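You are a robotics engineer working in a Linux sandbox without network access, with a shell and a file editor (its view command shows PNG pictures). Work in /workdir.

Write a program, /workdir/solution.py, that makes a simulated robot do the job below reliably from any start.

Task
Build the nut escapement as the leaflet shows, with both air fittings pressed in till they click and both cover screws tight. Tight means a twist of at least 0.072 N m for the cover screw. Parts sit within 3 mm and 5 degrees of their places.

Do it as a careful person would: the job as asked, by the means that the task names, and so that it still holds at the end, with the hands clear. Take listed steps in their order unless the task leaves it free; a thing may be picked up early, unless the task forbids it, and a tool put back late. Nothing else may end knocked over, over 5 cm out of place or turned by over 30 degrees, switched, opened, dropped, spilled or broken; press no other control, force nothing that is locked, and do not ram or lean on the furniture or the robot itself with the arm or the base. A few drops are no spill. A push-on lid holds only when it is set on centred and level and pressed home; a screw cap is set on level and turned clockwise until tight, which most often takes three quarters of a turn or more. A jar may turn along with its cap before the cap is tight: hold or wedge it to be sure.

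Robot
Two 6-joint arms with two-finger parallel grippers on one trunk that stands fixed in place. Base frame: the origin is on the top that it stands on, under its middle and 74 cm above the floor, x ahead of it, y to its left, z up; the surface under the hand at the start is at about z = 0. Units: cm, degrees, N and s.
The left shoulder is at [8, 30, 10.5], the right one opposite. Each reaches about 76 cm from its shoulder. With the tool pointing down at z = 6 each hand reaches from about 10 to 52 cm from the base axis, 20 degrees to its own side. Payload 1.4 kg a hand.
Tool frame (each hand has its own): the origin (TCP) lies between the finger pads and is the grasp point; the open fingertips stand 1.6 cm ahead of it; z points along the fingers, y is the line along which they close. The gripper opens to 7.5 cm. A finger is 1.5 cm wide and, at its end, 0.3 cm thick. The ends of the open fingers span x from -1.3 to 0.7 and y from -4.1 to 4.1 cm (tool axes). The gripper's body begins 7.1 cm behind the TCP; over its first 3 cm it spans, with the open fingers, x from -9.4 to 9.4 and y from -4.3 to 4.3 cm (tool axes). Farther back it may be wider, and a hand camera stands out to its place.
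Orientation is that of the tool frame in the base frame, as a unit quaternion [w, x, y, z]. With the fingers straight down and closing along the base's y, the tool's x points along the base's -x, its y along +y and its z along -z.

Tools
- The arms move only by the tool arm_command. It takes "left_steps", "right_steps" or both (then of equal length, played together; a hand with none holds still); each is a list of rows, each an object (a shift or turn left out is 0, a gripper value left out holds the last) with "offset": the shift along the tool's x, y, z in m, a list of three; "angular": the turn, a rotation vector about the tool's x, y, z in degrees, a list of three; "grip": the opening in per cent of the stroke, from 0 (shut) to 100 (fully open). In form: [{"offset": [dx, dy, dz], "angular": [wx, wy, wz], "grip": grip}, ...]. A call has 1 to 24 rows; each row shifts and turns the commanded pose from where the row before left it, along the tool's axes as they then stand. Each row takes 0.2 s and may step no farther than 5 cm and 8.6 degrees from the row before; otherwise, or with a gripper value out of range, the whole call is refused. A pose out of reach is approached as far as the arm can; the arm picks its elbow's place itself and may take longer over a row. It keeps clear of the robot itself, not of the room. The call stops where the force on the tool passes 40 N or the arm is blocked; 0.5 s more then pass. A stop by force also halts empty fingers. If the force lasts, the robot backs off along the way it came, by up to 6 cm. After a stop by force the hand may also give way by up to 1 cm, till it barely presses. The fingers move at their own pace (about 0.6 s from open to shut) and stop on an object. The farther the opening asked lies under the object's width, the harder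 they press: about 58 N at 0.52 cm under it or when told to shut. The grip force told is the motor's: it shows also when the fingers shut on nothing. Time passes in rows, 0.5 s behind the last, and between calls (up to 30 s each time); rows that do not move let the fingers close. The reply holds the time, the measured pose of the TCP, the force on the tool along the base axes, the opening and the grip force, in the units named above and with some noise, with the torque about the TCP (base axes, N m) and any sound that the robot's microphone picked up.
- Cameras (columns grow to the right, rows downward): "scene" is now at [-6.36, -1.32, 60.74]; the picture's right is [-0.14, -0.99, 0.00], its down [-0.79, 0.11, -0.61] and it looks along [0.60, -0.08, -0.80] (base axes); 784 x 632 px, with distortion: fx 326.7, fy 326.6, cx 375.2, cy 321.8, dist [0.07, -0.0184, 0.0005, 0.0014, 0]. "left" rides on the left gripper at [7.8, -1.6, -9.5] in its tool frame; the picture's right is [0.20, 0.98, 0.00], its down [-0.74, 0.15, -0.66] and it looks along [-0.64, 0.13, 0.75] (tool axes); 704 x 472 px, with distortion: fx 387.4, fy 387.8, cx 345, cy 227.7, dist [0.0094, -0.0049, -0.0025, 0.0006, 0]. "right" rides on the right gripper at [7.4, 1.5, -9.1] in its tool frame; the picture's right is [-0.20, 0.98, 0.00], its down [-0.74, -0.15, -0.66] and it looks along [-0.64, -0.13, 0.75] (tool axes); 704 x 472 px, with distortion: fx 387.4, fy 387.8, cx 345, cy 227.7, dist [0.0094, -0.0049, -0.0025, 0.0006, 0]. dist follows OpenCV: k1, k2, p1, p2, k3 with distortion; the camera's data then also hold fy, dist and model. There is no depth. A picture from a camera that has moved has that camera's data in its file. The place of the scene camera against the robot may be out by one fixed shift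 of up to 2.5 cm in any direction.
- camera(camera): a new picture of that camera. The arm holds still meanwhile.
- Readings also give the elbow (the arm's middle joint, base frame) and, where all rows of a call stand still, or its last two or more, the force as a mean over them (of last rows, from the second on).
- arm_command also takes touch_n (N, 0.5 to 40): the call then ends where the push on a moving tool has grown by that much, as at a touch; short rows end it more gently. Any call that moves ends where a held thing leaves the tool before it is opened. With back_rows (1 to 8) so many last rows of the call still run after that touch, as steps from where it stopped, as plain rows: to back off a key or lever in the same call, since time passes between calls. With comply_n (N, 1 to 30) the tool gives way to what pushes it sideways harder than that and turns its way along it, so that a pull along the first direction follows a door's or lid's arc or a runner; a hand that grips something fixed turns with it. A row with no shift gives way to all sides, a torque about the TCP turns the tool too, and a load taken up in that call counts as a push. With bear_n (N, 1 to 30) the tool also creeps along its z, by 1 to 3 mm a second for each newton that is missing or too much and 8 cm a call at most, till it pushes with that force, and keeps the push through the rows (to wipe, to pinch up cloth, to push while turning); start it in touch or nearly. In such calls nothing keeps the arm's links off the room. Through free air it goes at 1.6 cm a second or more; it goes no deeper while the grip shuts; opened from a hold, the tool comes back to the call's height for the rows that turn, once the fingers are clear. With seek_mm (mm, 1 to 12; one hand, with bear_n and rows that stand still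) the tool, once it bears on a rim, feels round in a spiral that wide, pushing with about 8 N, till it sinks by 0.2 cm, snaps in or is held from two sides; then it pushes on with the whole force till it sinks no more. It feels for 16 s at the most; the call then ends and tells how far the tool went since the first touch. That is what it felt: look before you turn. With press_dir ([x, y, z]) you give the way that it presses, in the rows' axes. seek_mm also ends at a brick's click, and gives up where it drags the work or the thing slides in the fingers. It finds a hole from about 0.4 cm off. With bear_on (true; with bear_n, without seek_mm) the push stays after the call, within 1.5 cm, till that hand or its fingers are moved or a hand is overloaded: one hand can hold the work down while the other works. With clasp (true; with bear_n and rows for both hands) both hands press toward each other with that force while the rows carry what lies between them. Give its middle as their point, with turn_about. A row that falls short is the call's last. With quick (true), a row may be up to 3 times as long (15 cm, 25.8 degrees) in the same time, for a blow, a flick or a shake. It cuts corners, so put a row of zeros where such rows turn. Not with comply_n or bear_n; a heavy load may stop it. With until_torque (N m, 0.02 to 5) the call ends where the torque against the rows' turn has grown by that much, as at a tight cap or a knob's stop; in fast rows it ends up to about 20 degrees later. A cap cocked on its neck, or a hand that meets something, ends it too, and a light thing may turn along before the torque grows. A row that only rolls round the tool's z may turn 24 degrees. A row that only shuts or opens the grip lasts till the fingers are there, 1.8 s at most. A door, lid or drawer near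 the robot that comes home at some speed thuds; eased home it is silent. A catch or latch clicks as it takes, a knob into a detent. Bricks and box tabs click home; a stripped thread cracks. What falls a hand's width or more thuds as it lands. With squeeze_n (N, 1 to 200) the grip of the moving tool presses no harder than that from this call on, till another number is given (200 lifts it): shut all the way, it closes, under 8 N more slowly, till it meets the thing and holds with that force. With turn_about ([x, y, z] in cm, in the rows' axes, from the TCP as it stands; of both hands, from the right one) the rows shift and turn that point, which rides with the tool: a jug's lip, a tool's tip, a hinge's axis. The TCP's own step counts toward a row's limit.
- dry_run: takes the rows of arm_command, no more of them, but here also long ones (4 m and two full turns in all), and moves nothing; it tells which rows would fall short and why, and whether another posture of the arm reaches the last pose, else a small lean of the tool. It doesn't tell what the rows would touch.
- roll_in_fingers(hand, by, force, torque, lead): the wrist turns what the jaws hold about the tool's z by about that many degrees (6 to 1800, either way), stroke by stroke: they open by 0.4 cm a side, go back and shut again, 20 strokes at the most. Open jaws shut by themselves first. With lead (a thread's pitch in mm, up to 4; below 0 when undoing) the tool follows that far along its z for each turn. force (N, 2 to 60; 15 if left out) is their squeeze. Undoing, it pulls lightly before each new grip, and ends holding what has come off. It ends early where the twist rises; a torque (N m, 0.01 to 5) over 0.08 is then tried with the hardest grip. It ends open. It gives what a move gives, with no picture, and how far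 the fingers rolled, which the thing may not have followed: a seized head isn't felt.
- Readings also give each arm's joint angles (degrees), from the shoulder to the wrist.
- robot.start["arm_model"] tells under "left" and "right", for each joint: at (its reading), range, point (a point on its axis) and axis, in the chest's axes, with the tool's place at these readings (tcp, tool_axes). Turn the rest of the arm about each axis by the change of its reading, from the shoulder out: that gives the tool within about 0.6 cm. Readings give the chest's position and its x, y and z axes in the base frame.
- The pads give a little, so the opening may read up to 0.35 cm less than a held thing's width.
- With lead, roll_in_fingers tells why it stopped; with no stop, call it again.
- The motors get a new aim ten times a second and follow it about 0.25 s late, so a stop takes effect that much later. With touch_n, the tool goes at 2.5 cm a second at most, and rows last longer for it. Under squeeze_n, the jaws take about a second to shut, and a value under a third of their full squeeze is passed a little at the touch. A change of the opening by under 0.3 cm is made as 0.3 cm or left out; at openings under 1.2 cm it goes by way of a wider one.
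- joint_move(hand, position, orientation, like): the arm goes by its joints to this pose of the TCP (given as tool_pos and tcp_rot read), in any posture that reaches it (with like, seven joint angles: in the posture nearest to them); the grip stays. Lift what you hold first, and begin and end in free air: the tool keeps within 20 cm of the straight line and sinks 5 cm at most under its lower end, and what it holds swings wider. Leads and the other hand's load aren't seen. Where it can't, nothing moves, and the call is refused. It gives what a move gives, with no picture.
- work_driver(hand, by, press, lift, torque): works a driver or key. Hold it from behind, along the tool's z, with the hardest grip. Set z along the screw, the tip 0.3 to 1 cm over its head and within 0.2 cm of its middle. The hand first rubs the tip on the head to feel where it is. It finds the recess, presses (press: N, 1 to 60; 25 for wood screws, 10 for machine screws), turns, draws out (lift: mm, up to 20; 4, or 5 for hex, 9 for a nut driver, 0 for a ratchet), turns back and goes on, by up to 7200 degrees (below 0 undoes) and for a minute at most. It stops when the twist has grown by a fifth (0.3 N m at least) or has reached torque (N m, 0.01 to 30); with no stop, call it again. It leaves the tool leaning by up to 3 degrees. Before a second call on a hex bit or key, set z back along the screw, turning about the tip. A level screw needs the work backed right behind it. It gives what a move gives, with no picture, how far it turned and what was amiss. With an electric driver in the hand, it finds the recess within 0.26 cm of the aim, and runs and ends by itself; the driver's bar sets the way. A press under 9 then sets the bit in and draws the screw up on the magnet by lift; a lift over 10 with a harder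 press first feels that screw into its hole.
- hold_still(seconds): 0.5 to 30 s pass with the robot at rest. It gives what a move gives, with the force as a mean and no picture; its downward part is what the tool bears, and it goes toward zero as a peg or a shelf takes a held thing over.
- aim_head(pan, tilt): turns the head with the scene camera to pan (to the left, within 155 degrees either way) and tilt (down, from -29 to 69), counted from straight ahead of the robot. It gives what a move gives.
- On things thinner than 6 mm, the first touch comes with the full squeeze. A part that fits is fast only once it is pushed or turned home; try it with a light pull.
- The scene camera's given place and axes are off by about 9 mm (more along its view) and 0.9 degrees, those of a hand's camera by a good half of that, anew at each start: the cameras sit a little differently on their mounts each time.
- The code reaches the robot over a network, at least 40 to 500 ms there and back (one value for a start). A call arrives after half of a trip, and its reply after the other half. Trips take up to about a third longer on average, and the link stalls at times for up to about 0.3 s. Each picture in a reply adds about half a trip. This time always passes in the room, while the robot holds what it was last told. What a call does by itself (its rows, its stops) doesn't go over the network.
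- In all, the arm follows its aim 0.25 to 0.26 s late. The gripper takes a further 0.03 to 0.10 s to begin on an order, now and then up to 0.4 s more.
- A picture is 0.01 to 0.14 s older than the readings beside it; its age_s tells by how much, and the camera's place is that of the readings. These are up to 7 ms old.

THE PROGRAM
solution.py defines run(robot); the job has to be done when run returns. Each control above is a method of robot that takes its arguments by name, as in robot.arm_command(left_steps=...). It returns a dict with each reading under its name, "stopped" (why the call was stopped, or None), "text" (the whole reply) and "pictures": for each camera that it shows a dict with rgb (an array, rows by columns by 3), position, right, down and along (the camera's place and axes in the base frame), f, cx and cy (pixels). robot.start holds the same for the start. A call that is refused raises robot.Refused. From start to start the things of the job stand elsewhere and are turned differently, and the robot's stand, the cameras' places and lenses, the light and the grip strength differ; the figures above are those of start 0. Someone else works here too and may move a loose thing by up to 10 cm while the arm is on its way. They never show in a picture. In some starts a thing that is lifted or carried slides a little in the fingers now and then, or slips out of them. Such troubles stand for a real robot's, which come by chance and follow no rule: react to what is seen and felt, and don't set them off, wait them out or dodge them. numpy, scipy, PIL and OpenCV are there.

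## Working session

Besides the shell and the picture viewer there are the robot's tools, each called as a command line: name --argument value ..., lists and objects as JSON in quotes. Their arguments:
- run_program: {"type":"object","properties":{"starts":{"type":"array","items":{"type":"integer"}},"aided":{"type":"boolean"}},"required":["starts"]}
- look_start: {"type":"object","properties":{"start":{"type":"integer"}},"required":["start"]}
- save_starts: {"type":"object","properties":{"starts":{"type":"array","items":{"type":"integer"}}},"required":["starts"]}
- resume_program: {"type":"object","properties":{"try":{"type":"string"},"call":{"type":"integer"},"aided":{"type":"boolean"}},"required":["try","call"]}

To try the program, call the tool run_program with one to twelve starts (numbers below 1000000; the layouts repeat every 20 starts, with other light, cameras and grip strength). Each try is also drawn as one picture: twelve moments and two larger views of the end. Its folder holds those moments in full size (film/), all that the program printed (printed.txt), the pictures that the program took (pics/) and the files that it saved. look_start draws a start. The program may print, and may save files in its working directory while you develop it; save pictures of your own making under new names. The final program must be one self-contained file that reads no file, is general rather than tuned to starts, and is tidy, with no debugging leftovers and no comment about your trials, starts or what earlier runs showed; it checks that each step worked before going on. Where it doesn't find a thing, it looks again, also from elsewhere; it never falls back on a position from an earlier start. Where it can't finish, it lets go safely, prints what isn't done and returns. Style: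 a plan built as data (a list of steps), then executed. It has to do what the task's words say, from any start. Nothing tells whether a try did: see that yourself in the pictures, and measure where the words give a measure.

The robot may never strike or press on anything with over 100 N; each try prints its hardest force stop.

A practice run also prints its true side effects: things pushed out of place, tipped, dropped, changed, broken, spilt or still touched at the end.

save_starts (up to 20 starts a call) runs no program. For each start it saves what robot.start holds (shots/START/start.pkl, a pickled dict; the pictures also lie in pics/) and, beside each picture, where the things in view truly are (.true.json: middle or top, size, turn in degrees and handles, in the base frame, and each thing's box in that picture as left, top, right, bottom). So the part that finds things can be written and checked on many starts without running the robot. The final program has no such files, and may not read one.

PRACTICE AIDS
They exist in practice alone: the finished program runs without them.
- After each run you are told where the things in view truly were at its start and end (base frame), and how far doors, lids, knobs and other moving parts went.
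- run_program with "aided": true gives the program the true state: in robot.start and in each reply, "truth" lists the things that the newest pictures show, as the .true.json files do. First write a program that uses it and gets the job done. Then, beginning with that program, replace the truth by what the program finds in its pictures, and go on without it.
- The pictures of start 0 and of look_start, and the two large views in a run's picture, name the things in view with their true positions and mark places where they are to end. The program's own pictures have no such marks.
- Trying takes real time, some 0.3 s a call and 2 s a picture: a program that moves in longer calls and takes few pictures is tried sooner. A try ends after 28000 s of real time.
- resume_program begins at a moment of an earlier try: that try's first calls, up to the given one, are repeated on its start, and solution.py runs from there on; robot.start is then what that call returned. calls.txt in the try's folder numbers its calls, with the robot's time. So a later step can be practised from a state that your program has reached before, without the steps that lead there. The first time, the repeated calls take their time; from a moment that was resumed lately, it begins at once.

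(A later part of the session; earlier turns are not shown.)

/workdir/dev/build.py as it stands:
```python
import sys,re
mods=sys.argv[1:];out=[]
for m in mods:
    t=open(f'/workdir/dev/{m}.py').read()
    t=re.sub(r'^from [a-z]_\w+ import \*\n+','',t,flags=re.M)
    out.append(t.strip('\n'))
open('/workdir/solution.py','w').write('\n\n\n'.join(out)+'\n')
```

```bash
cd /workdir/dev; wc -l *.py | head -70; cat b.sh; cat h_run.py; cat g_work.py
```

```text
    96 a_geom.py
   295 b_shape.py
    35 ba.py
     7 build.py
   308 c_vision.py
   308 d_arm.py
    19 dbg.py
   345 e_world.py
     7 ed.py
   258 f_plan.py
   475 g_work.py
    51 h_run.py
    42 kin0.py
    18 m_base.py
    55 m_fing.py
    38 m_fing2.py
    21 m_p2.py
    74 m_parts.py
     9 mo.py
    55 mock.py
    18 mont.py
    58 mv0.py
    15 p1.py
    28 p2.py
    39 p3.py
    47 p4.py
    19 p5.py
    24 p6.py
    20 p7.py
     8 parse4.py
    41 q1.py
    13 reach.py
    13 rect.py
    19 st.py
    11 t1.py
    24 t10.py
    11 t11.py
    16 t12.py
    26 t13.py
     6 t14.py
    18 t15.py
    22 t16.py
    46 t17.py
     8 t18.py
    10 t19.py
    10 t2.py
    31 t20.py
    13 t21.py
    11 t22.py
    28 t23.py
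    18 t24.py
    16 t25.py
    31 t3.py
    10 t30.py
    14 t31.py
    12 t32.py
    12 t33.py
    16 t34.py
     6 t35.py
    11 t36.py
     4 t37.py
    19 t38.py
    17 t4.py
    28 t5.py
    13 t6.py
    30 t7.py
    18 t8.py
    27 t9.py
     6 truth.py
   141 vis0.py
cd /workdir/dev; python3 build.py a_geom b_shape c_vision d_arm e_world f_plan g_work h_run x_debug "$@"; cd /workdir/tmp; python3 -c "
import sys;sys.path.insert(0,'..');import solution"
from g_work import *


# ---------------------------------------------------------------------------
# The plan
# ---------------------------------------------------------------------------

class Step:
    """'seat' is the thing's place on its host (the base, if none is named), and 'entry' how far above that it first
    meets pins or a hole. 'slack' is how exactly it is to be aimed, and 'aside' how far off the seat."""

    def __init__(self, skill, thing, seat, entry, slack, host=None, aside=(0, 0, 0), lean=0.0, drop=0.0):
        self.skill, self.thing, self.seat, self.entry, self.slack = skill, thing, seat, entry, slack
        self.host, self.aside, self.lean, self.drop = host, np.array(aside, float), lean, drop


PLAN = [Step(Worker.put_on, "plate", (-2.75, -3.25, 1.8), 2.5, 0.05),
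        Step(Worker.put_on, "first rail", (-2.75, -4.9, 2.6), 1.7, 0.05),
        Step(Worker.put_on, "second rail", (-2.75, -1.6, 2.6), 1.7, 0.05),
        Step(Worker.put_on, "guide", (6.8, -2.45, 1.8), 1.4, 0.05),
        Step(Worker.slide_in, "shuttle", (4.5, -2.0, 1.8), 1.8, 0.035, aside=(0.04, 0.3, 0)),
        Step(Worker.put_on, "cylinder", (4.5, 4.75, 1.8), 1.2, 0.05),
        Step(Worker.press_in, "first fitting", (0, -1.3, 2.0), 0.8, 0.06, host="cylinder", lean=11.0),
        Step(Worker.press_in, "second fitting", (0, 1.3, 2.0), 0.8, 0.06, host="cylinder", lean=11.0),
        Step(Worker.put_on, "cover", (-2.75, -3.25, 3.6), 0.85, 0.05, aside=(-0.06, 0, 0)),
        Step(Worker.screw_in, "first screw", (0, -1.65, -2.25), 3.05, 0.035, host="cover", drop=0.5),
        Step(Worker.screw_in, "second screw", (0, 1.65, -2.25), 3.05, 0.035, host="cover", drop=0.5),
        Step(Worker.put_on, "sensor", (2.6, 0, 0.1), 1.7, 0.035, host="cover")]
ATTEMPTS = 2


def carry_out(worker, step):
    for _ in range(ATTEMPTS):
        try:
            step.skill(worker, step)
            return True
        except Setback as setback:
            print(f"Setback: {setback}.")
            worker.recover()
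            worker.seated(step)
    return False


def run(robot):
    worker = Worker(robot)
    worker.survey()
    for index, step in enumerate(PLAN):
        if not carry_out(worker, step):
            print("Not done: " + ", ".join(later.thing for later in PLAN[index:]) + ".")
            break
    worker.park()
from f_plan import *


# ---------------------------------------------------------------------------
# Looking, picking up and putting down
# ---------------------------------------------------------------------------

class Setback(Exception):
    """Something didn't work out, and the step has to be tried again."""


class Held:
    """A thing in the fingers; 'pose' is told in the tool frame."""

    FIRM = spread_of(0.08, 0.03, 0.06, 0.5, 1.5, 0.5)
    SLID = spread_of(0.5, 0.04, 0.4, 0.8, 10.0, 0.8)

    def __init__(self, thing, grip, held_pose):
        self.thing, self.grip, self.pose, self.settled = thing, grip, held_pose, held_pose

    def measure(self, shot):
        view, back = View(shot.picture, self.thing.shape, shot.screens[:1]), inverse(shot.arm.camera)
        from_pads = shift(*-PAD) @ self.settled
        rolling = spread_of(0, 0, 0, 0, 0, 8.0 * (self.thing.period <= 60))
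        match = best_fit([view], back @ self.settled, carried(self.FIRM, from_pads) + rolling)
        if match.support < 0.88:
            slid = best_fit([view], back @ self.settled, carried(self.SLID, from_pads) + rolling, 10)
            if slid.support > max(match.support + 0.04 + 5 / max(slid.count, 1), 0.6):
                match, self.settled = slid, shot.arm.camera @ slid.seen
        self.pose = shot.arm.camera @ match.seen
        shot.screens[1] = (self.thing.shape, match.seen)
        return view, match


class Worker:
    def __init__(self, robot):
        self.robot, self.world = robot, World(robot)
        self.planner, self.arms = Planner(self.world), self.world.arms

    def look(self, arm=None):
        name = arm.side if arm else "scene"
        picture = self.robot.camera(camera=name)["pictures"][name]
        if arm:
            arm.read_picture(picture)
        return Shot(picture, self.world.mats[name], self.world.errors, self.arms, arm)

    def insist(self, arm, done):
        if arm.held and arm.opening < arm.held.grip.width - 0.55:
            raise Setback(f"the {arm.held.thing.name} slipped out of the fingers")
        if not done:
            raise Setback(f"the {arm.side} arm was stopped")

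    def rise(self, arm, opening=None):
        """Lifts the hand straight up till it is over all things."""
        room, here = Room(self.world, arm), arm.true_pose()
        height = room.height - apply(here, room.outline())[:, 2].min()
        if height > 0.5:
            self.insist(arm, arm.glide(raised(here, min(height, 3.0)), 1.0))
            if height > 3.5:
                self.insist(arm, arm.travel([room.hover(arm.true_pose())], opening))

    def go(self, arm, links, opening=None):
        """Takes the hand over all things to a hovering pose, with the other arm out of the way."""
        for each in sorted(self.arms, key=lambda each: each is arm):
            goal = links if each is arm else PARKED * (each.outward, 1, 1, 1, 1, 1)
            if np.abs(each.links() - goal).max() > 3.0:
                self.rise(each)
                way = Room(self.world, each).way(each.links(), goal)
                self.insist(each, each.travel(way, opening if each is arm else None))

    def park(self):
        self.go(self.arms[0], PARKED)

    def look_at(self, point, distance, arms=None, roll=0.0, slant=0.0):
        """A picture of that point by the arm that has the best view of it, or None."""
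        options = [(*Room(self.world, arm).viewpoint(point, distance, roll, slant), arm) for arm in arms or self.arms]
        links, _, arm = min(options, key=lambda option: option[1])
        if links is None:
            return None
        self.go(arm, links, STROKE)
        if arm.opening < STROKE - 0.2:
            arm.grip(STROKE)
        return self.look(arm)

    # -- Getting to know the robot and the table ------------------------------

    def calibrate_camera(self, arm):
        """Finds where the hand's camera truly sits from how it sees the fingers."""
        views, expected = [], inverse(arm.camera)
        poses = [(0, 5, 95, 60, 0, 0), PARKED, (30, 0, 100, 55, 0, 40), PARKED]
        for links, opening in zip(poses, (STROKE, 2.5, 5.0, 1.5)):
            self.insist(arm, arm.travel([np.multiply(links, (arm.outward, 1, 1, 1, 1, 1))], opening))
            views.append(View(self.look(arm).picture, fingers_shape(round(arm.opening, 2))))
            if links is PARKED:
                match = best_fit(views, expected, carried(spread_of(0.35, 0.35, 0.9, 0.6, 0.6, 0.6), expected), 12)
                if match.support > 0.75:
                    break
        if match.support < 0.55:
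            raise Setback(f"the {arm.side} camera doesn't show the fingers")
        arm.camera = inverse(match.seen)

    def scene_shots(self):
        """Pictures of the table with the arms out of the way: as the head stands, then turned aside."""
        self.park()
        for pan in (None, 30.0, -30.0):
            if pan is not None:
                self.robot.aim_head(pan=pan, tilt=55.0)
            shot = self.look()
            self.world.map_table(shot)
            yield shot

    def find_base(self):
        world = self.world
        world.base.pose = None
        for shot in self.scene_shots():
            sighting = world.search(shot, world.base, world.on_table, [UPRIGHT])
            if sighting and sighting.score > 0.8:
                world.anchor_base(sighting)
                leaflet = world.things["leaflet"]
                world.find(shot, [leaflet])
                for arm, (roll, slant) in itertools.product(self.arms, ((-70, 0), (0, 60), (70, 0))):
                    near = self.look_at(world.base.middle, 23.0, [arm], roll, slant)
                    if near:
                        world.locate_base(near)
                leaflet.pose = None
                return shot
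        raise Setback("the base is nowhere to be seen")

    def survey(self):
        for arm in self.arms:
            self.calibrate_camera(arm)
        self.world.find(self.find_base(), self.world.missing())
        self.sweep([thing for thing in self.world.missing() if thing.name != "leaflet"], 4)

    def sweep(self, wanted, most):
        """Takes the hands' cameras to the least known parts of the table till the wanted things have turned up."""
        for point in self.world.blank_spots()[:most]:
            if all(thing.pose is not None for thing in wanted):
                break
            shot = self.look_at(point, 28.0)
            if shot:
                self.world.review(shot, wanted[0] if len(wanted) == 1 else None)

    def find(self, thing):
        """Makes sure that the thing's place is known."""
        world = self.world
        if thing.pose is None and thing.last_spot is not None:
            for roll in (0, 70):
                shot = thing.pose is None and self.look_at(thing.last_spot, 26.0, roll=roll)
                if shot:
                    world.review(shot, thing)
        if thing.pose is None:
            for other in world.known(world.base):
                other.pose = other.pose if other.confirmed or other.fitted else None
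            for shot in self.scene_shots():
                world.find(shot, world.missing(), thing)
                if thing.pose is not None:
                    break
        self.sweep([thing], 12)
        if thing.pose is None:
            raise Setback(f"the {thing.name} is nowhere to be seen")

    # -- Picking up -----------------------------------------------------------

    def take(self, thing, seats, rise):
        """Looks at the thing from close by and picks it up. Returns the spot for it on the table, if it needs one."""
        grasp = None
        for _ in range(5):
            self.find(thing)
            planned, before = grasp, thing.pose
            grasp, spot, final = self.planner.next_move(thing, seats, rise)
            if grasp is None and not thing.confirmed:
                shot = self.look_at(thing.middle, 20.0)
                if shot:
                    self.world.review(shot, thing)
                continue
            if grasp is None:
                raise Setback(f"no grasp fits the {thing.name} where it lies")
            arm = grasp.arm
            hover = Room(self.world, arm).hover(thing.guess() @ grasp.tool)
            if planned and thing.confirmed and planned.arm is arm and np.abs(hover - arm.links())[:5].max() < 15:
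                self.go(arm, hover, STROKE)
                self.close_on(thing, grasp)
                return None if final else spot
            self.go(arm, hover, STROKE)
            self.world.review(self.look(arm), thing)
        raise Setback(f"the {thing.name} doesn't stay put")

    def close_on(self, thing, grasp):
        arm, world = grasp.arm, self.world
        goal = thing.guess() @ grasp.tool
        opening = min(grasp.grip.width + PICK_GAP, STROKE)
        if Room(world, arm).ease(goal, opening)[0] < 1.0:
            opening = grasp.grip.width + RELEASE_GAP
        above = apply(thing.pose, thing.shape.corners)[:, 2].max() + 0.8 - apply(goal, TIP_CORNERS)[:, 2].min()
        self.insist(arm, arm.glide(raised(goal, above), opening=min(opening + 1.5, STROKE)))
        world.check(self.look(arm), thing)
        if thing.pose is None or norm(thing.pose[:3, 3] - (goal @ inverse(grasp.tool))[:3, 3]) > 1.0:
            raise Setback(f"the {thing.name} has moved")
        placed = thing.nearest_turn(goal @ inverse(grasp.tool))
        goal = placed @ grasp.tool
        self.insist(arm, arm.glide(raised(goal, above - 0.4), opening=opening))
        arm.trim(raised(goal, above - 0.4), PAD, np.array([0.1, 0.1, 0.3, 1.5, 1.5, 1.5]), 3)
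        self.insist(arm, arm.glide(raised(goal, 0.05), 0.6))
        arm.trim(goal, PAD, np.array([0.08, 0.08, 0.06, 1.2, 1.2, 1.2]), 4)
        before = inverse(arm.true_pose()) @ placed
        arm.grip(0.0)
        arm.grip(0.0)
        if not -0.5 < arm.opening - grasp.grip.width < 0.25:
            raise Setback(f"the fingers missed the {thing.name}")
        point, axis = apply(before, grasp.grip.point), before[:3, :3] @ grasp.grip.axis
        squared = shift(point[0], 0, point[2]) @ pose(matrix=swing(axis, np.sign(axis[1]) * Y)) @ shift(*-point) @ before
        arm.held = Held(thing, grasp.grip, squared @ grasp.grip.settling)
        thing.forget()
        arm.change_load()

    # -- Putting down ---------------------------------------------------------

    def carry(self, arm, placed):
        """Brings the held thing to that pose, which is in free air."""
        goal = placed @ inverse(arm.held.pose)
        self.rise(arm)
        try:
            self.go(arm, Room(self.world, arm).hover(goal))
            self.insist(arm, arm.glide(goal))
        finally:
            arm.held.thing.last_spot = arm.true_pose()[:3, 3] * (1, 1, 0)

    def let_go(self, arm):
        held = arm.held
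        held.thing.pose, held.thing.stance = arm.true_pose() @ held.pose, None
        arm.held = None
        arm.grip(min(held.grip.width + RELEASE_GAP, STROKE))
        arm.change_load()
        self.rise(arm)

    def set_down(self, arm, spot):
        thing = arm.held.thing
        self.carry(arm, raised(spot, 1.5))
        shot = self.look(arm)
        arm.held.measure(shot)
        goal = spot @ inverse(arm.held.pose)
        self.insist(arm, arm.glide(raised(goal, 0.3), 0.7))
        self.insist(arm, arm.glide(raised(goal, -0.2), 0.3, free=False))
        self.let_go(arm)
        thing.pose, thing.stance, thing.confirmed = spot, thing.stance_of(spot), False

    def fetch(self, step):
        """Picks the thing up, by way of the table if need be, in a grasp that can take it to its seat."""
        thing = self.world.things[step.thing]
        for _ in range(4):
            spot = self.take(thing, raised(self.seats(step), step.drop), step.entry - step.drop + 0.8)
            arm = next(arm for arm in self.arms if arm.held)
            if spot is None:
                return arm
            self.set_down(arm, spot)
        raise Setback(f"no grasp takes the {thing.name} to its seat")

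    def seats(self, step):
        """The poses in which the thing is in its place."""
        world, period = self.world, self.world.things[step.thing].period
        host = world.base.pose @ world.things[step.host].on_base if step.host else world.base.pose
        return np.array([host @ flat(*step.seat, yaw) for yaw in range(0, 360, period if period > 60 else 15)])

    def sight_seat(self, arm, step, index):
        """Measures the held thing and its seat in one picture."""
        shot = self.look(arm)
        arm.held.measure(shot)
        if not self.world.locate_base(shot):
            raise Setback("the base isn't where it was")
        if step.host:
            self.world.locate_fitted(shot, self.world.things[step.host])
        return self.seats(step)[index]

    def height_over(self, arm, seat):
        return (arm.true_pose() @ arm.held.pose)[2, 3] - seat[2, 3]

    def enter(self, arm, step):
        """Starts the held thing onto its pins or into its hole. Returns its seat."""
        held, seats = arm.held, self.seats(step)
        grasp = Grasp(arm, held.grip, inverse(held.pose), 0.0)
        seat = self.planner.seat_cost(Room(self.world, arm), held.thing, grasp, raised(seats, step.drop), step.entry - step.drop + 0.8)[1]
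        index = int(np.abs(seats - seat).sum(axis=(1, 2)).argmin())
        seat = seats[index]
        across = unit((seat @ grasp.tool)[:3, 1] * (1, 1, 0))
        along = np.cross(across, Z) * (1 if (seat @ grasp.tool)[:3, 2] @ np.cross(across, Z) > 0 else -1)
        leaning = rotation(np.cross(Z, along) * step.lean)

        def placed(height, aside, tipped=leaning):
            return pose(seat[:3, 3] + aside + (step.entry + height) * Z, tipped @ seat[:3, :3])

        self.carry(arm, placed(1.0, 0.0))
        tolerance = np.array([step.slack, step.slack, 0.12, 0.8, 0.8, math.degrees(step.slack / held.thing.shape.radius) + 0.1])
        for attempt, offset in enumerate(PECKS):
            aside = 2 * step.slack * np.array(offset) @ (along, across) + self.world.base.pose[:3, :3] @ step.aside
            for look in range(3 if attempt % 4 == 0 else 1):
                if attempt % 4 == 0:
                    seat = self.sight_seat(arm, step, index)
                meeting = arm.links_for(placed(0.01 * step.lean - 0.05, aside - 0.015 * step.lean * along) @ inverse(held.pose))
                point = held.pose[:3, 3]
                sinking = -np.eye(6)[1] / joint_effects(arm.shoulder, meeting, apply(tool_pose(arm.shoulder, meeting), point))[2, 1]
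                ready = arm.true_pose(meeting - 0.35 * sinking)
                far = norm(arm.miss(ready, point)[:3])
                if far > 0.4:
                    self.insist(arm, arm.glide(raised(ready, 0.08), 0.5))
                arm.trim(ready, point, tolerance, 6)
                self.insist(arm, True)
                if look and far < 0.2:
                    break
            start = arm.links()
            self.insist(arm, arm.follow([start + sinking * drop for drop in np.linspace(0.15, 0.9, 5)], rest=2)[0])
            if step.lean:
                self.insist(arm, arm.glide(placed(-0.5, aside + 0.25 * along) @ inverse(held.pose), 0.1, free=False))
                self.insist(arm, arm.glide(placed(-0.9, aside, np.eye(3)) @ inverse(held.pose), 0.5, free=False))
            if self.height_over(arm, seat) < step.entry - (0.45 if step.lean else 0.3):
                return seat
            self.insist(arm, arm.follow([arm.links() - 0.5 * sinking] * bool(step.lean) + [start], rest=2)[0])
        raise Setback(f"the {step.thing} doesn't go in")

    def lower(self, arm, seat):
        """Takes the held thing down to its seat bit by bit, rocking it where it binds. Tells whether it got there."""
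        goal, pushes = seat @ inverse(arm.held.pose), [0.25, 0.25, 0.5, 0.5, 0.9, 1.4]
        for _ in range(16):
            target = max(self.height_over(arm, seat) - 0.8, -0.12)
            self.insist(arm, arm.glide(raised(goal, target), 0.35, free=False))
            height = self.height_over(arm, seat)
            if height < 0.15 or not pushes:
                break
            if height > target + 0.27:
                middle = arm.links_near(raised(goal, height - pushes.pop(0)))
                rocking = [middle + (0, 0, 0, 1.2 * math.cos(angle), 1.2 * math.sin(angle), 0) for angle in np.arange(12) * np.pi / 3]
                self.insist(arm, arm.follow(rocking + [middle])[0])
        return height < 0.15

    def confirm(self, arm, step):
        """Lets go and looks whether the thing sits in its place."""
        thing = arm.held.thing
        self.let_go(arm)
        arm.grip(STROKE)
        shot = self.look(arm)
        self.world.locate_base(shot)
        if not self.world.sits(shot, thing, self.seats(step)):
            raise Setback(f"the {step.thing} doesn't sit in its place")

    def seated(self, step):
        """Looks whether a thing that was lost or let go near its seat has ended in it."""
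        thing, seats = self.world.things[step.thing], self.seats(step)
        spot = thing.last_spot if thing.pose is None else thing.middle
        shot = spot is not None and norm((spot - seats[0, :3, 3])[:2]) < 5 and self.look_at(seats[0, :3, 3], 18.0)
        return bool(shot) and self.world.locate_base(shot) and self.world.sits(shot, thing, seats)

    # -- The steps --------------------------------------------------------------

    def put_on(self, step):
        if self.world.things[step.thing].fitted:
            return
        arm = self.fetch(step)
        self.lower(arm, self.enter(arm, step))
        self.confirm(arm, step)

    def slide_in(self, step):
        """Lowers the thing along the side of its channel, well off the stop, and then slides it up against that."""
        if self.world.things[step.thing].fitted:
            return
        arm = self.fetch(step)
        seat = self.enter(arm, step)
        axes = self.world.base.pose[:3, :3]
        self.lower(arm, shift(*axes @ (0.2, 0.4, 0)) @ seat)
        self.insist(arm, arm.glide(shift(*axes @ (0.05, -0.4, 0.03)) @ seat @ inverse(arm.held.pose), 0.15, free=False))
        self.confirm(arm, step)

    def press_in(self, step):
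        """Stands a fitting in its hole, grips it anew from above and presses till it clicks."""
        thing, spent = self.world.things[step.thing], []
        if not thing.fitted:
            arm = self.fetch(step)
            self.enter(arm, step)
            self.confirm(arm, step)
        for _ in range(3):
            grasp = self.planner.from_above(thing, round_grips(1.9, 1.15), spent)
            if grasp is None:
                raise Setback(f"no upright grasp fits the {thing.name}")
            arm = grasp.arm
            self.go(arm, Room(self.world, arm).hover(thing.pose @ grasp.tool))
            self.close_on(thing, grasp)
            spent.append(arm.true_pose()[:3, 1])
            clicked = self.press(arm)
            self.confirm(arm, step)
            if clicked:
                return
        raise Setback(f"the {thing.name} doesn't click")

    def press(self, arm):
        """Presses the held thing straight down, harder and harder, till it clicks. Tells whether it did."""
        start, give, arm.heard = arm.links(), arm.give(arm.held.pose[:3, 3], -Z), ""
        for low, high in itertools.pairwise((0, 8, 14, 18, 22, 26, 31)):
            self.insist(arm, arm.follow([start + force * give for force in np.linspace(low, high, 4)[1:]], rest=2)[0])
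            if "snap" in arm.heard:
                break
        self.insist(arm, arm.follow([start + force * give for force in np.linspace(high, 2.0, 5)[1:]])[0])
        return "snap" in arm.heard

    def screw_in(self, step):
        """Stands a screw in its hole and turns it with the fingertips till it is down and they feel it tight."""
        world, thing = self.world, self.world.things[step.thing]
        if not thing.fitted:
            arm = self.fetch(step)
            self.lower(arm, raised(self.enter(arm, step), step.drop))
            self.confirm(arm, step)
        arm, yaws = self.planner.stroke(thing, self.seats(step)[0, :3, 3] + (SHANK - THREAD) * Z)
        if arm is None:
            raise Setback(f"there is no room to turn the {thing.name}")

        def circle(height):
            return circling(self.seats(step)[0, :3, 3] + (SHANK - THREAD + height) * Z, yaws)

        self.go(arm, Room(world, arm).hover(circle(0.0)[0]), STROKE)
        self.insist(arm, arm.glide(circle(3.0)[0]))
        world.check(self.look(arm), thing)
        idle = self.twist(arm, circle(3.0))
        world.check(self.look(arm), thing)
        self.insist(arm, arm.follow(arm.links_for(circle(3.0))[::-1], TURNING_GAP)[0])
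        depth, twists, sure = 0.12, [], False
        for stroke in range(MOST_STROKES):
            left = thing.pose[2, 3] - self.seats(step)[0, 2, 3] + THREAD
            if not sure or left < 0.05 or stroke % 4 == 0:
                self.insist(arm, arm.glide(circle(left + 0.5)[0], 0.7))
                world.locate_base(self.look(arm))
            arm.trim(circle(left + 0.35)[0], PAD, np.array([0.12, 0.12, 0.15, 1.5, 1.5, 5.0]), 3)
            self.insist(arm, arm.glide(circle(left - depth)[0], 0.25, free=False))
            arm.grip(0.0)
            twist = self.twist(arm, circle(max(left - depth, -0.08))) - idle if arm.opening > 0.55 else 0.0
            sure = arm.opening > 0.55
            log("stroke", stroke, "left %.2f depth %.2f twist %.3f idle %.3f" % (left, depth, twist, idle), sure, arm.opening, DBG["screw"](arm, thing))
            if sure:
                thing.sink(world.base, min(left, PITCH * (yaws[0] - yaws[-1]) / 360))
            twists += [twist] * (sure and left < 0.01)
            depth = min(depth + 0.07 * (not sure or left < 0.01 and twist < FIRM_TWIST), 0.45)
            arm.grip(TURNING_GAP)
            if sum(each > FIRM_TWIST for each in twists) >= 2:
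                break
            back = arm.links_for(circle(left + 0.35))
            self.insist(arm, arm.follow(back[int(np.abs(back - arm.links())[:, 5].argmin())::-1])[0])
        self.rise(arm)
        arm.grip(STROKE)
        shot = self.look(arm)
        world.locate_base(shot)
        if max(twists, default=0.0) < TIGHT + 0.015 or not world.shows(shot, thing, raised(self.seats(step)[0], -THREAD))[0]:
            raise Setback(f"the {thing.name} isn't tight")

    def twist(self, arm, tools):
        """Turns the hand through these poses and tells the mean torque against that, in N m."""
        torques = []
        for part in np.array_split(arm.links_for(tools[1:]), 3):
            if not arm.follow(part)[0]:
                return 0.0
            torques.append(arm.reply[arm.side + "_moment"][2])
        return float(np.mean(torques))

    def recover(self):
        """After a setback: sets down what is held, and gets the hands clear."""
        for arm in self.arms:
            if arm.held and arm.opening < arm.held.grip.width - 0.55:
                arm.held.thing.last_spot = arm.true_pose()[:3, 3] * (1, 1, 0)
                arm.held = None
                arm.change_load()
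            if arm.held:
                self.let_go(arm)
            arm.grip(min(arm.opening + 0.8, STROKE))
            self.rise(arm)


SHANK, THREAD, PITCH = 3.5, 0.45, 0.08
TIGHT, FIRM_TWIST, MOST_STROKES = 0.072, 0.115, 26
PECKS = [(0, 0), (0, 0), (1, 0), (-1, 0), (0, 0), (0, 1), (0, -1), (2, 0), (-2, 0), (1, 1), (-1, -1), (1, -1), (-1, 1)]
```

```bash
cd /workdir/dev; cat f_plan.py
```

```text
from e_world import *


# ---------------------------------------------------------------------------
# Room for the hand: ways through the air, viewpoints and grasps
# ---------------------------------------------------------------------------

FINGERTIP = 1.47
PAD = np.array([0.12, 0.0, FINGERTIP - 0.55])
TIP_CORNERS = np.array([(0.72, 0.0, FINGERTIP), (-0.46, 0.0, FINGERTIP)])
TIP_ROOM = 0.1
PICK_GAP, RELEASE_GAP, TURNING_GAP = 1.0, 0.6, 1.8
PARKED = np.array([52.0, -20.0, 118.0, 60.0, 0.0, 0.0])
SHOULDER = Shape().rod((0, 0, 0), (0, 0, 17), 5.5, "dark")
MAST = Shape().rod((-4, 0, 0), (-4, 0, 4), 6.0, "dark").rod((-4, 0, 0), (-5, 0, 60), 3.0, "dark")


@functools.lru_cache(maxsize=None)
def hand_points(opening):
    """Points of the hand, and the room that each of them needs."""
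    points = np.vstack([np.vstack([block.corners, block.skin(0.25 - 0.11 * block.corners[:, 2].mean())[0]])
                        for block in hand_shape(opening).blocks])
    return points, 0.08 + 0.065 * (FINGERTIP - points[:, 2])


def raised(tools, height):
    return shift(z=height) @ tools


class Room:
    """What stands in the way of one arm."""

    def __init__(self, world, arm):
        self.arm = arm
        self.tall = [(MAST, np.eye(4))] + [(SHOULDER, shift(*other.shoulder[:2])) for other in world.arms]
        self.things = world.known()
        self.tall += [(thing.shape, thing.pose) for thing in self.things if thing.name == "leaflet"]
        self.height = 1.3 + max([5.1] + [apply(thing.pose, thing.shape.corners)[:, 2].max()
                                         for thing in self.things if thing.name != "leaflet"])

    def ease(self, tool, opening, moved=None, moved_to=None):
        """How many times the room it needs the hand has, at the fingertips and farther up."""
        local, needs = hand_points(round(opening, 1))
        points = apply(tool, local)
        gaps = points[:, 2].copy()
        for shape, placed in self.tall + [(thing.shape, moved_to if thing is moved else thing.pose) for thing in self.things]:
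            near = np.linalg.norm(points - apply(placed, shape.middle), axis=1) < shape.radius + 3
            if near.any():
                gaps[near] = np.minimum(gaps[near], shape.gap(apply(inverse(placed), points[near])))
        return (gaps / needs).min(), (gaps / needs)[needs > 0.4].min()

    def outline(self):
        """The corners of the hand and of what it holds."""
        corners = hand_shape(round(self.arm.opening, 1)).corners
        held = self.arm.held
        return np.vstack([corners, apply(held.pose, held.thing.shape.corners)]) if held else corners

    def airy(self, tool, points):
        return all(shape.gap(apply(inverse(where) @ tool, points)).min() > 3.0 for shape, where in self.tall)

    def hover(self, tool):
        """Link angles that hold the tool over all things, as like that pose as the arm and the room allow."""
        corners, points = self.outline(), np.vstack([self.outline(), hand_points(STROKE)[0][::5]])
        outward = unit((tool[:3, 3] - self.arm.shoulder) * (1, 1, 0))
        for back in (0, 2, -2, 4, -4, 7, -7, 10, 15, 20):
            tools = np.array([pose(tool[:3, 3] - back * outward, rotation(np.cross(outward, Z) * lean) @ tool[:3, :3])
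                              for lean in range(0, 60, 3)])
            tools[:, 2, 3] += np.maximum(self.height - (tools[:, 2, :3] @ corners.T).min(axis=1) - tools[:, 2, 3], 0)
            links = self.arm.links_for(tools)
            links[:, 5] = np.clip(links[:, 5], JOINT_LOW[5] + 2, JOINT_HIGH[5] - 2)
            for index in np.flatnonzero(joint_margin(links) > 1.5)[:1]:
                if self.airy(tools[index], points):
                    return links[index]
        return PARKED * (self.arm.outward, 1, 1, 1, 1, 1)

    def way(self, start, goal):
        """Link angles on a way over all things from one hovering pose to another."""
        count = 1 + int(np.abs(goal - start)[:5].max() / 10)
        return [self.hover(self.arm.true_pose(links)) for links in np.linspace(start, goal, count + 1)[1:-1]] + [goal]

    def viewpoint(self, point, distance, roll=0.0, slant=0.0):
        """Link angles from which the camera has the point in view beside the fingers, and how poor that view is."""
        arm, options = self.arm, []
        azimuth = math.degrees(math.atan2(*(point - arm.shoulder)[1::-1]))
        for lean, spin, farther in itertools.product((-20, -10, 0, 10, 20, 30), (0, 35, -35, 70, -70), (0.8, 1, 1.25, 1.6, 2)):
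            facing = turn(Z, azimuth) @ turn(Y, 180 - lean) @ turn(Z, wrap(roll + spin))
            sight = (facing @ arm.camera)[:3, :3] @ unit((0, -0.17, 1))
            tool = shift(*(point - farther * distance * sight - (facing @ arm.camera)[:3, 3])) @ facing
            links = arm.links_for(tool)
            if joint_margin(links) > 2 and links[2] < 135 and apply(tool, self.outline())[:, 2].min() > self.height:
                options.append((abs(angle_between(sight, -Z) - slant) / 30 + abs(spin) / 70 + 3 * abs(math.log(farther)), len(options), tool))
        for cost, _, tool in sorted(options):
            if self.airy(tool, hand_points(STROKE)[0]):
                return arm.links_for(tool), cost
        return None, math.inf


class Grip:
    """Where the pads meet a thing, the direction in which they close, the width between them and how the thing
    moves as they do, all in its own frame."""

    def __init__(self, point, axis, width, cost=0.0, settling=UPRIGHT, floor=0.0):
        self.point, self.axis, self.width = np.array(point, float), np.array(axis, float), width
        self.cost, self.settling, self.floor = cost, settling, floor


def round_grips(height, width):
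    return [Grip((0, 0, height), rotation(Z * angle) @ X, width) for angle in range(0, 180, 15)]


ONTO_EDGE = shift(z=2.4) @ turn(X, 2) @ shift(z=-2.4) @ turn(Z, 30)
GRIPS = {"plate": [Grip((0, 0, 0.4), Y, 4.8)],
         "rail": [Grip((0, 0, 0.5), Y, 1.5), Grip((2, 0, 0.5), Y, 1.5, 1.0), Grip((-2, 0, 0.5), Y, 1.5, 1.0)],
         "cover": [Grip((0, 0, 0.4), Y, 4.8), Grip((2, 0, 0.4), Y, 4.8, 0.7), Grip((-2, 0, 0.4), Y, 4.8, 1.0),
                   Grip((2.6, 0, 1.3), X, 1.88, 4.0, floor=0.77), Grip((2.6, 0, 1.3), Y, 1.88, 4.0, floor=0.77)],
         "guide": [Grip((0, 0, 0.9), X, 2.0), Grip((0, 0, 0.9), Y, 6.0, 1.0)],
         "shuttle": [Grip((0, 0.36, 2.5), X, 2.4), Grip((0, 0.36, 2.75), X, 2.4, 1.0), Grip((0, -1.1, 1.9), Y, 4.4, 1.5)],
         "cylinder": [Grip((0, -0.2, 1.7), X, 3.0)],
         "sensor": round_grips(4.0, 1.36),
         "screw": round_grips(3.65, 0.88),
         "fitting": [Grip((0, 0, height), X, 1.28, 3 * abs(height - 1.6), ONTO_EDGE) for height in (1.6, 1.3, 1.9)]
         + [Grip((aside, 0, 1.35), Z, 2.7, 1.0 + abs(aside)) for aside in (0, 0.35, -0.35)]}


class Grasp:
    """One arm's hold on a thing: 'tool' is the pose of the tool in the thing's frame."""

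    def __init__(self, arm, grip, tool, cost):
        self.arm, self.grip, self.tool, self.cost = arm, grip, tool, cost

    def strain(self, placed, rise):
        """The cost of the joint limits for a thing placed so, and for lifting it from there."""
        links = [self.arm.links_for(raised(placed @ self.tool, height)) for height in (0.0, rise)]
        margin = np.minimum(joint_margin(links[0]), joint_margin(links[1]) + 2.0)
        return np.where(margin > 3.5, 8.0 / np.maximum(margin, 1.0) + np.maximum(links[0][..., 2] - 128, 0) / 8, math.inf)


def grasps_of(thing, arm, placed, grips=None):
    """The grasps on a thing that lies so: its grips, each with the tool tipped and leaning by various angles."""
    up = placed[2, :3] if tilt_of(placed) > 45 else Z
    floor = (thing.shape.corners @ up).min()
    for grip, way, tip, lean in itertools.product(grips or GRIPS[thing.name.split()[-1]], (1, -1), (0, 10, -10, 20, -20, 30, -30, 40, -40),
                                                  (0, 12, -12)):
        if abs(grip.axis @ up) > 0.5:
            continue
        down = unit(grip.axis * (grip.axis @ up) - up)
        axes = np.array([np.cross(way * grip.axis, down), way * grip.axis, down]).T @ rotation(X * lean) @ rotation(Y * tip)
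        tool = pose(grip.point - axes @ PAD, axes)
        spread = (grip.width + PICK_GAP) / 2 * abs(math.sin(math.radians(lean)))
        for normal, level in ((up, floor), (Z, grip.floor)):
            tool[:3, 3] += normal * max(level + TIP_ROOM + spread - (apply(tool, TIP_CORNERS) @ normal).min(), 0.0)
        if spread < 0.5:
            yield Grasp(arm, grip, tool, grip.cost + (tip / 28) ** 2 + abs(lean) / 3), lean == 0


def circling(point, yaws):
    """Tool poses that point straight down, with the middle of the fingertips at that point."""
    return np.array([flat(*point, yaw) @ turn(Y, 180) @ shift(-PAD[0], 0, -FINGERTIP) for yaw in yaws])


class Planner:
    def __init__(self, world):
        self.world = world

    def crowding(self, room, thing, grasp, placed, gap):
        tips, body = room.ease(placed @ grasp.tool, min(grasp.grip.width + gap, STROKE), thing, placed)
        return 2.0 / body if tips >= 1.0 else math.inf

    def pick_cost(self, room, thing, grasp, placed):
        cost = grasp.cost + grasp.strain(placed, 2.5)
        if cost == math.inf:
            return cost
        roomy = self.crowding(room, thing, grasp, placed, PICK_GAP)
        return cost + (roomy if roomy < math.inf else 2.0 + self.crowding(room, thing, grasp, placed, RELEASE_GAP))

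    def seat_cost(self, room, thing, grasp, seats, rise):
        """The cost of the best of the seats for that grasp, and that seat."""
        tools = seats @ grasp.tool
        sight = (tools @ grasp.arm.camera)[:, 2, 2]
        costs = grasp.strain(seats, rise) + 6.0 * np.maximum(sight + 0.6, 0)
        options = [(costs[index] + self.crowding(room, thing, grasp, seats[index], RELEASE_GAP), index)
                   for index in np.argsort(costs)[:6] if costs[index] < math.inf]
        cost, index = min(options, default=(math.inf, 0))
        return cost, seats[index]

    def next_move(self, thing, seats, rise):
        """A grasp and where it takes the thing: to one of the seats, or else to a spot on the table that leads there."""
        rooms = {arm: Room(self.world, arm) for arm in self.world.arms}
        placed = thing.guess()
        starts = [(self.pick_cost(rooms[arm], thing, grasp, placed), grasp, square)
                  for arm in rooms for grasp, square in grasps_of(thing, arm, placed)]
        starts = sorted((start for start in starts if start[0] < math.inf), key=lambda start: start[0])
        best = (math.inf, None, None)
        for cost, grasp, square in starts:
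            if square and cost < best[0]:
                more, seat = self.seat_cost(rooms[grasp.arm], thing, grasp, seats, rise)
                best = min(best, (cost + more, grasp, seat), key=lambda move: move[0])
        if best[0] > 7.0:
            staged = self.staging(rooms, thing, [start[:2] for start in starts[:8]], seats, rise)
            if staged[0] < best[0]:
                return staged[1], staged[2], False
        return best[1], best[2], True

    def from_above(self, thing, grips, spent):
        """The grasp on a standing thing that can press hardest on it; it closes another way than the spent ones."""
        placed, options = thing.pose, []
        for arm in self.world.arms:
            room = Room(self.world, arm)
            for grasp, square in grasps_of(thing, arm, placed, grips):
                cost = grasp.cost + grasp.strain(placed, 2.5) if square and grasp.cost < 0.6 else math.inf
                if cost < math.inf:
                    links = arm.links_for(placed @ grasp.tool)
                    levers = joint_effects(arm.shoulder, links, apply(tool_pose(arm.shoulder, links), PAD))[2]
                    cost += 3 * norm(levers / STIFFNESS) + sum(4 * (axis @ placed[:3, :3] @ grasp.grip.axis) ** 2 for axis in spent)
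                    options.append((cost, len(options), room, grasp))
        for _, _, room, grasp in sorted(options):
            if self.crowding(room, thing, grasp, placed, PICK_GAP) < math.inf:
                return grasp
        return None

    def stroke(self, thing, point):
        """The arm and the tool's yaws for the longest clockwise stroke about a screw whose head is to end at that point."""
        yaws = np.arange(360, -200, -8)
        tools, options = circling(point + 0.5 * Z, yaws), []
        for arm in self.world.arms:
            room, links = Room(self.world, arm), arm.links_for(tools)
            margins = np.minimum(joint_margin(links), joint_margin(arm.links_for(raised(tools, 2.5))) + 3)
            margins *= [margin > 5 and room.ease(tool, TURNING_GAP)[0] > 1 for margin, tool in zip(margins, tools)]
            options += [(count + margins[first:first + count].min() / 5, arm, yaws[first:first + count])
                        for first in range(45) for count in (25, 19, 13, 7) if margins[first:first + count].min() > 5]
        return max(options, default=(0, None, None), key=lambda option: option[0])[1:]

    def staging(self, rooms, thing, starts, seats, rise):
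        """The cost, first grasp and spot for taking a thing to its seat by way of the table."""
        stance = thing.stance if thing.stance is not None and tilt_of(thing.stance) > 80 else UPRIGHT
        if not starts or (thing.shape.radius > 2 and thing.name.endswith("screw") and stance is UPRIGHT):
            return math.inf, None, None
        stance = shift(*(-apply(stance, thing.shape.middle) * (1, 1, 0))) @ stance
        ends = [(grasp.cost + self.seat_cost(rooms[arm], thing, grasp, seats, rise)[0], grasp)
                for arm in rooms for grasp, square in grasps_of(thing, arm, stance) if square]
        ends = sorted((end for end in ends if end[0] < math.inf), key=lambda end: end[0])[:8]
        space = cv2.distanceTransform(np.pad(self.world.bare, 1).astype(np.uint8), cv2.DIST_L2, 5)[1:-1:2, 1:-1:2]
        spots, space = TABLE[::2, ::2][space > thing.shape.radius + 2], space[space > thing.shape.radius + 2]
        if not ends or not len(spots):
            return math.inf, None, None
        poses = np.repeat([[turn(Z, yaw) @ stance for yaw in range(0, 360, 20)]], len(spots), axis=0)
        poses[:, :, :3, 3] += spots[:, None]
        costs = (5.0 / (space - thing.shape.radius) + np.linalg.norm(spots - thing.middle, axis=1) / 40)[:, None]
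        first, second = (np.array([cost + grasp.strain(poses, 2.5) for cost, grasp in options]) for options in (starts, ends))
        costs = costs + first.min(axis=0) + second.min(axis=0)
        best = (math.inf, None, None)
        for index in zip(*np.unravel_index(np.argsort(costs, axis=None)[:300], costs.shape)):
            cost = costs[index]
            if cost + 1.0 < best[0]:
                grasps = [options[table[:, index[0], index[1]].argmin()][1] for options, table in ((starts, first), (ends, second))]
                cost += sum(self.crowding(rooms[grasp.arm], thing, grasp, poses[index], PICK_GAP) for grasp in grasps)
                best = min(best, (cost, grasps[0], poses[index]), key=lambda move: move[0])
        return best
```

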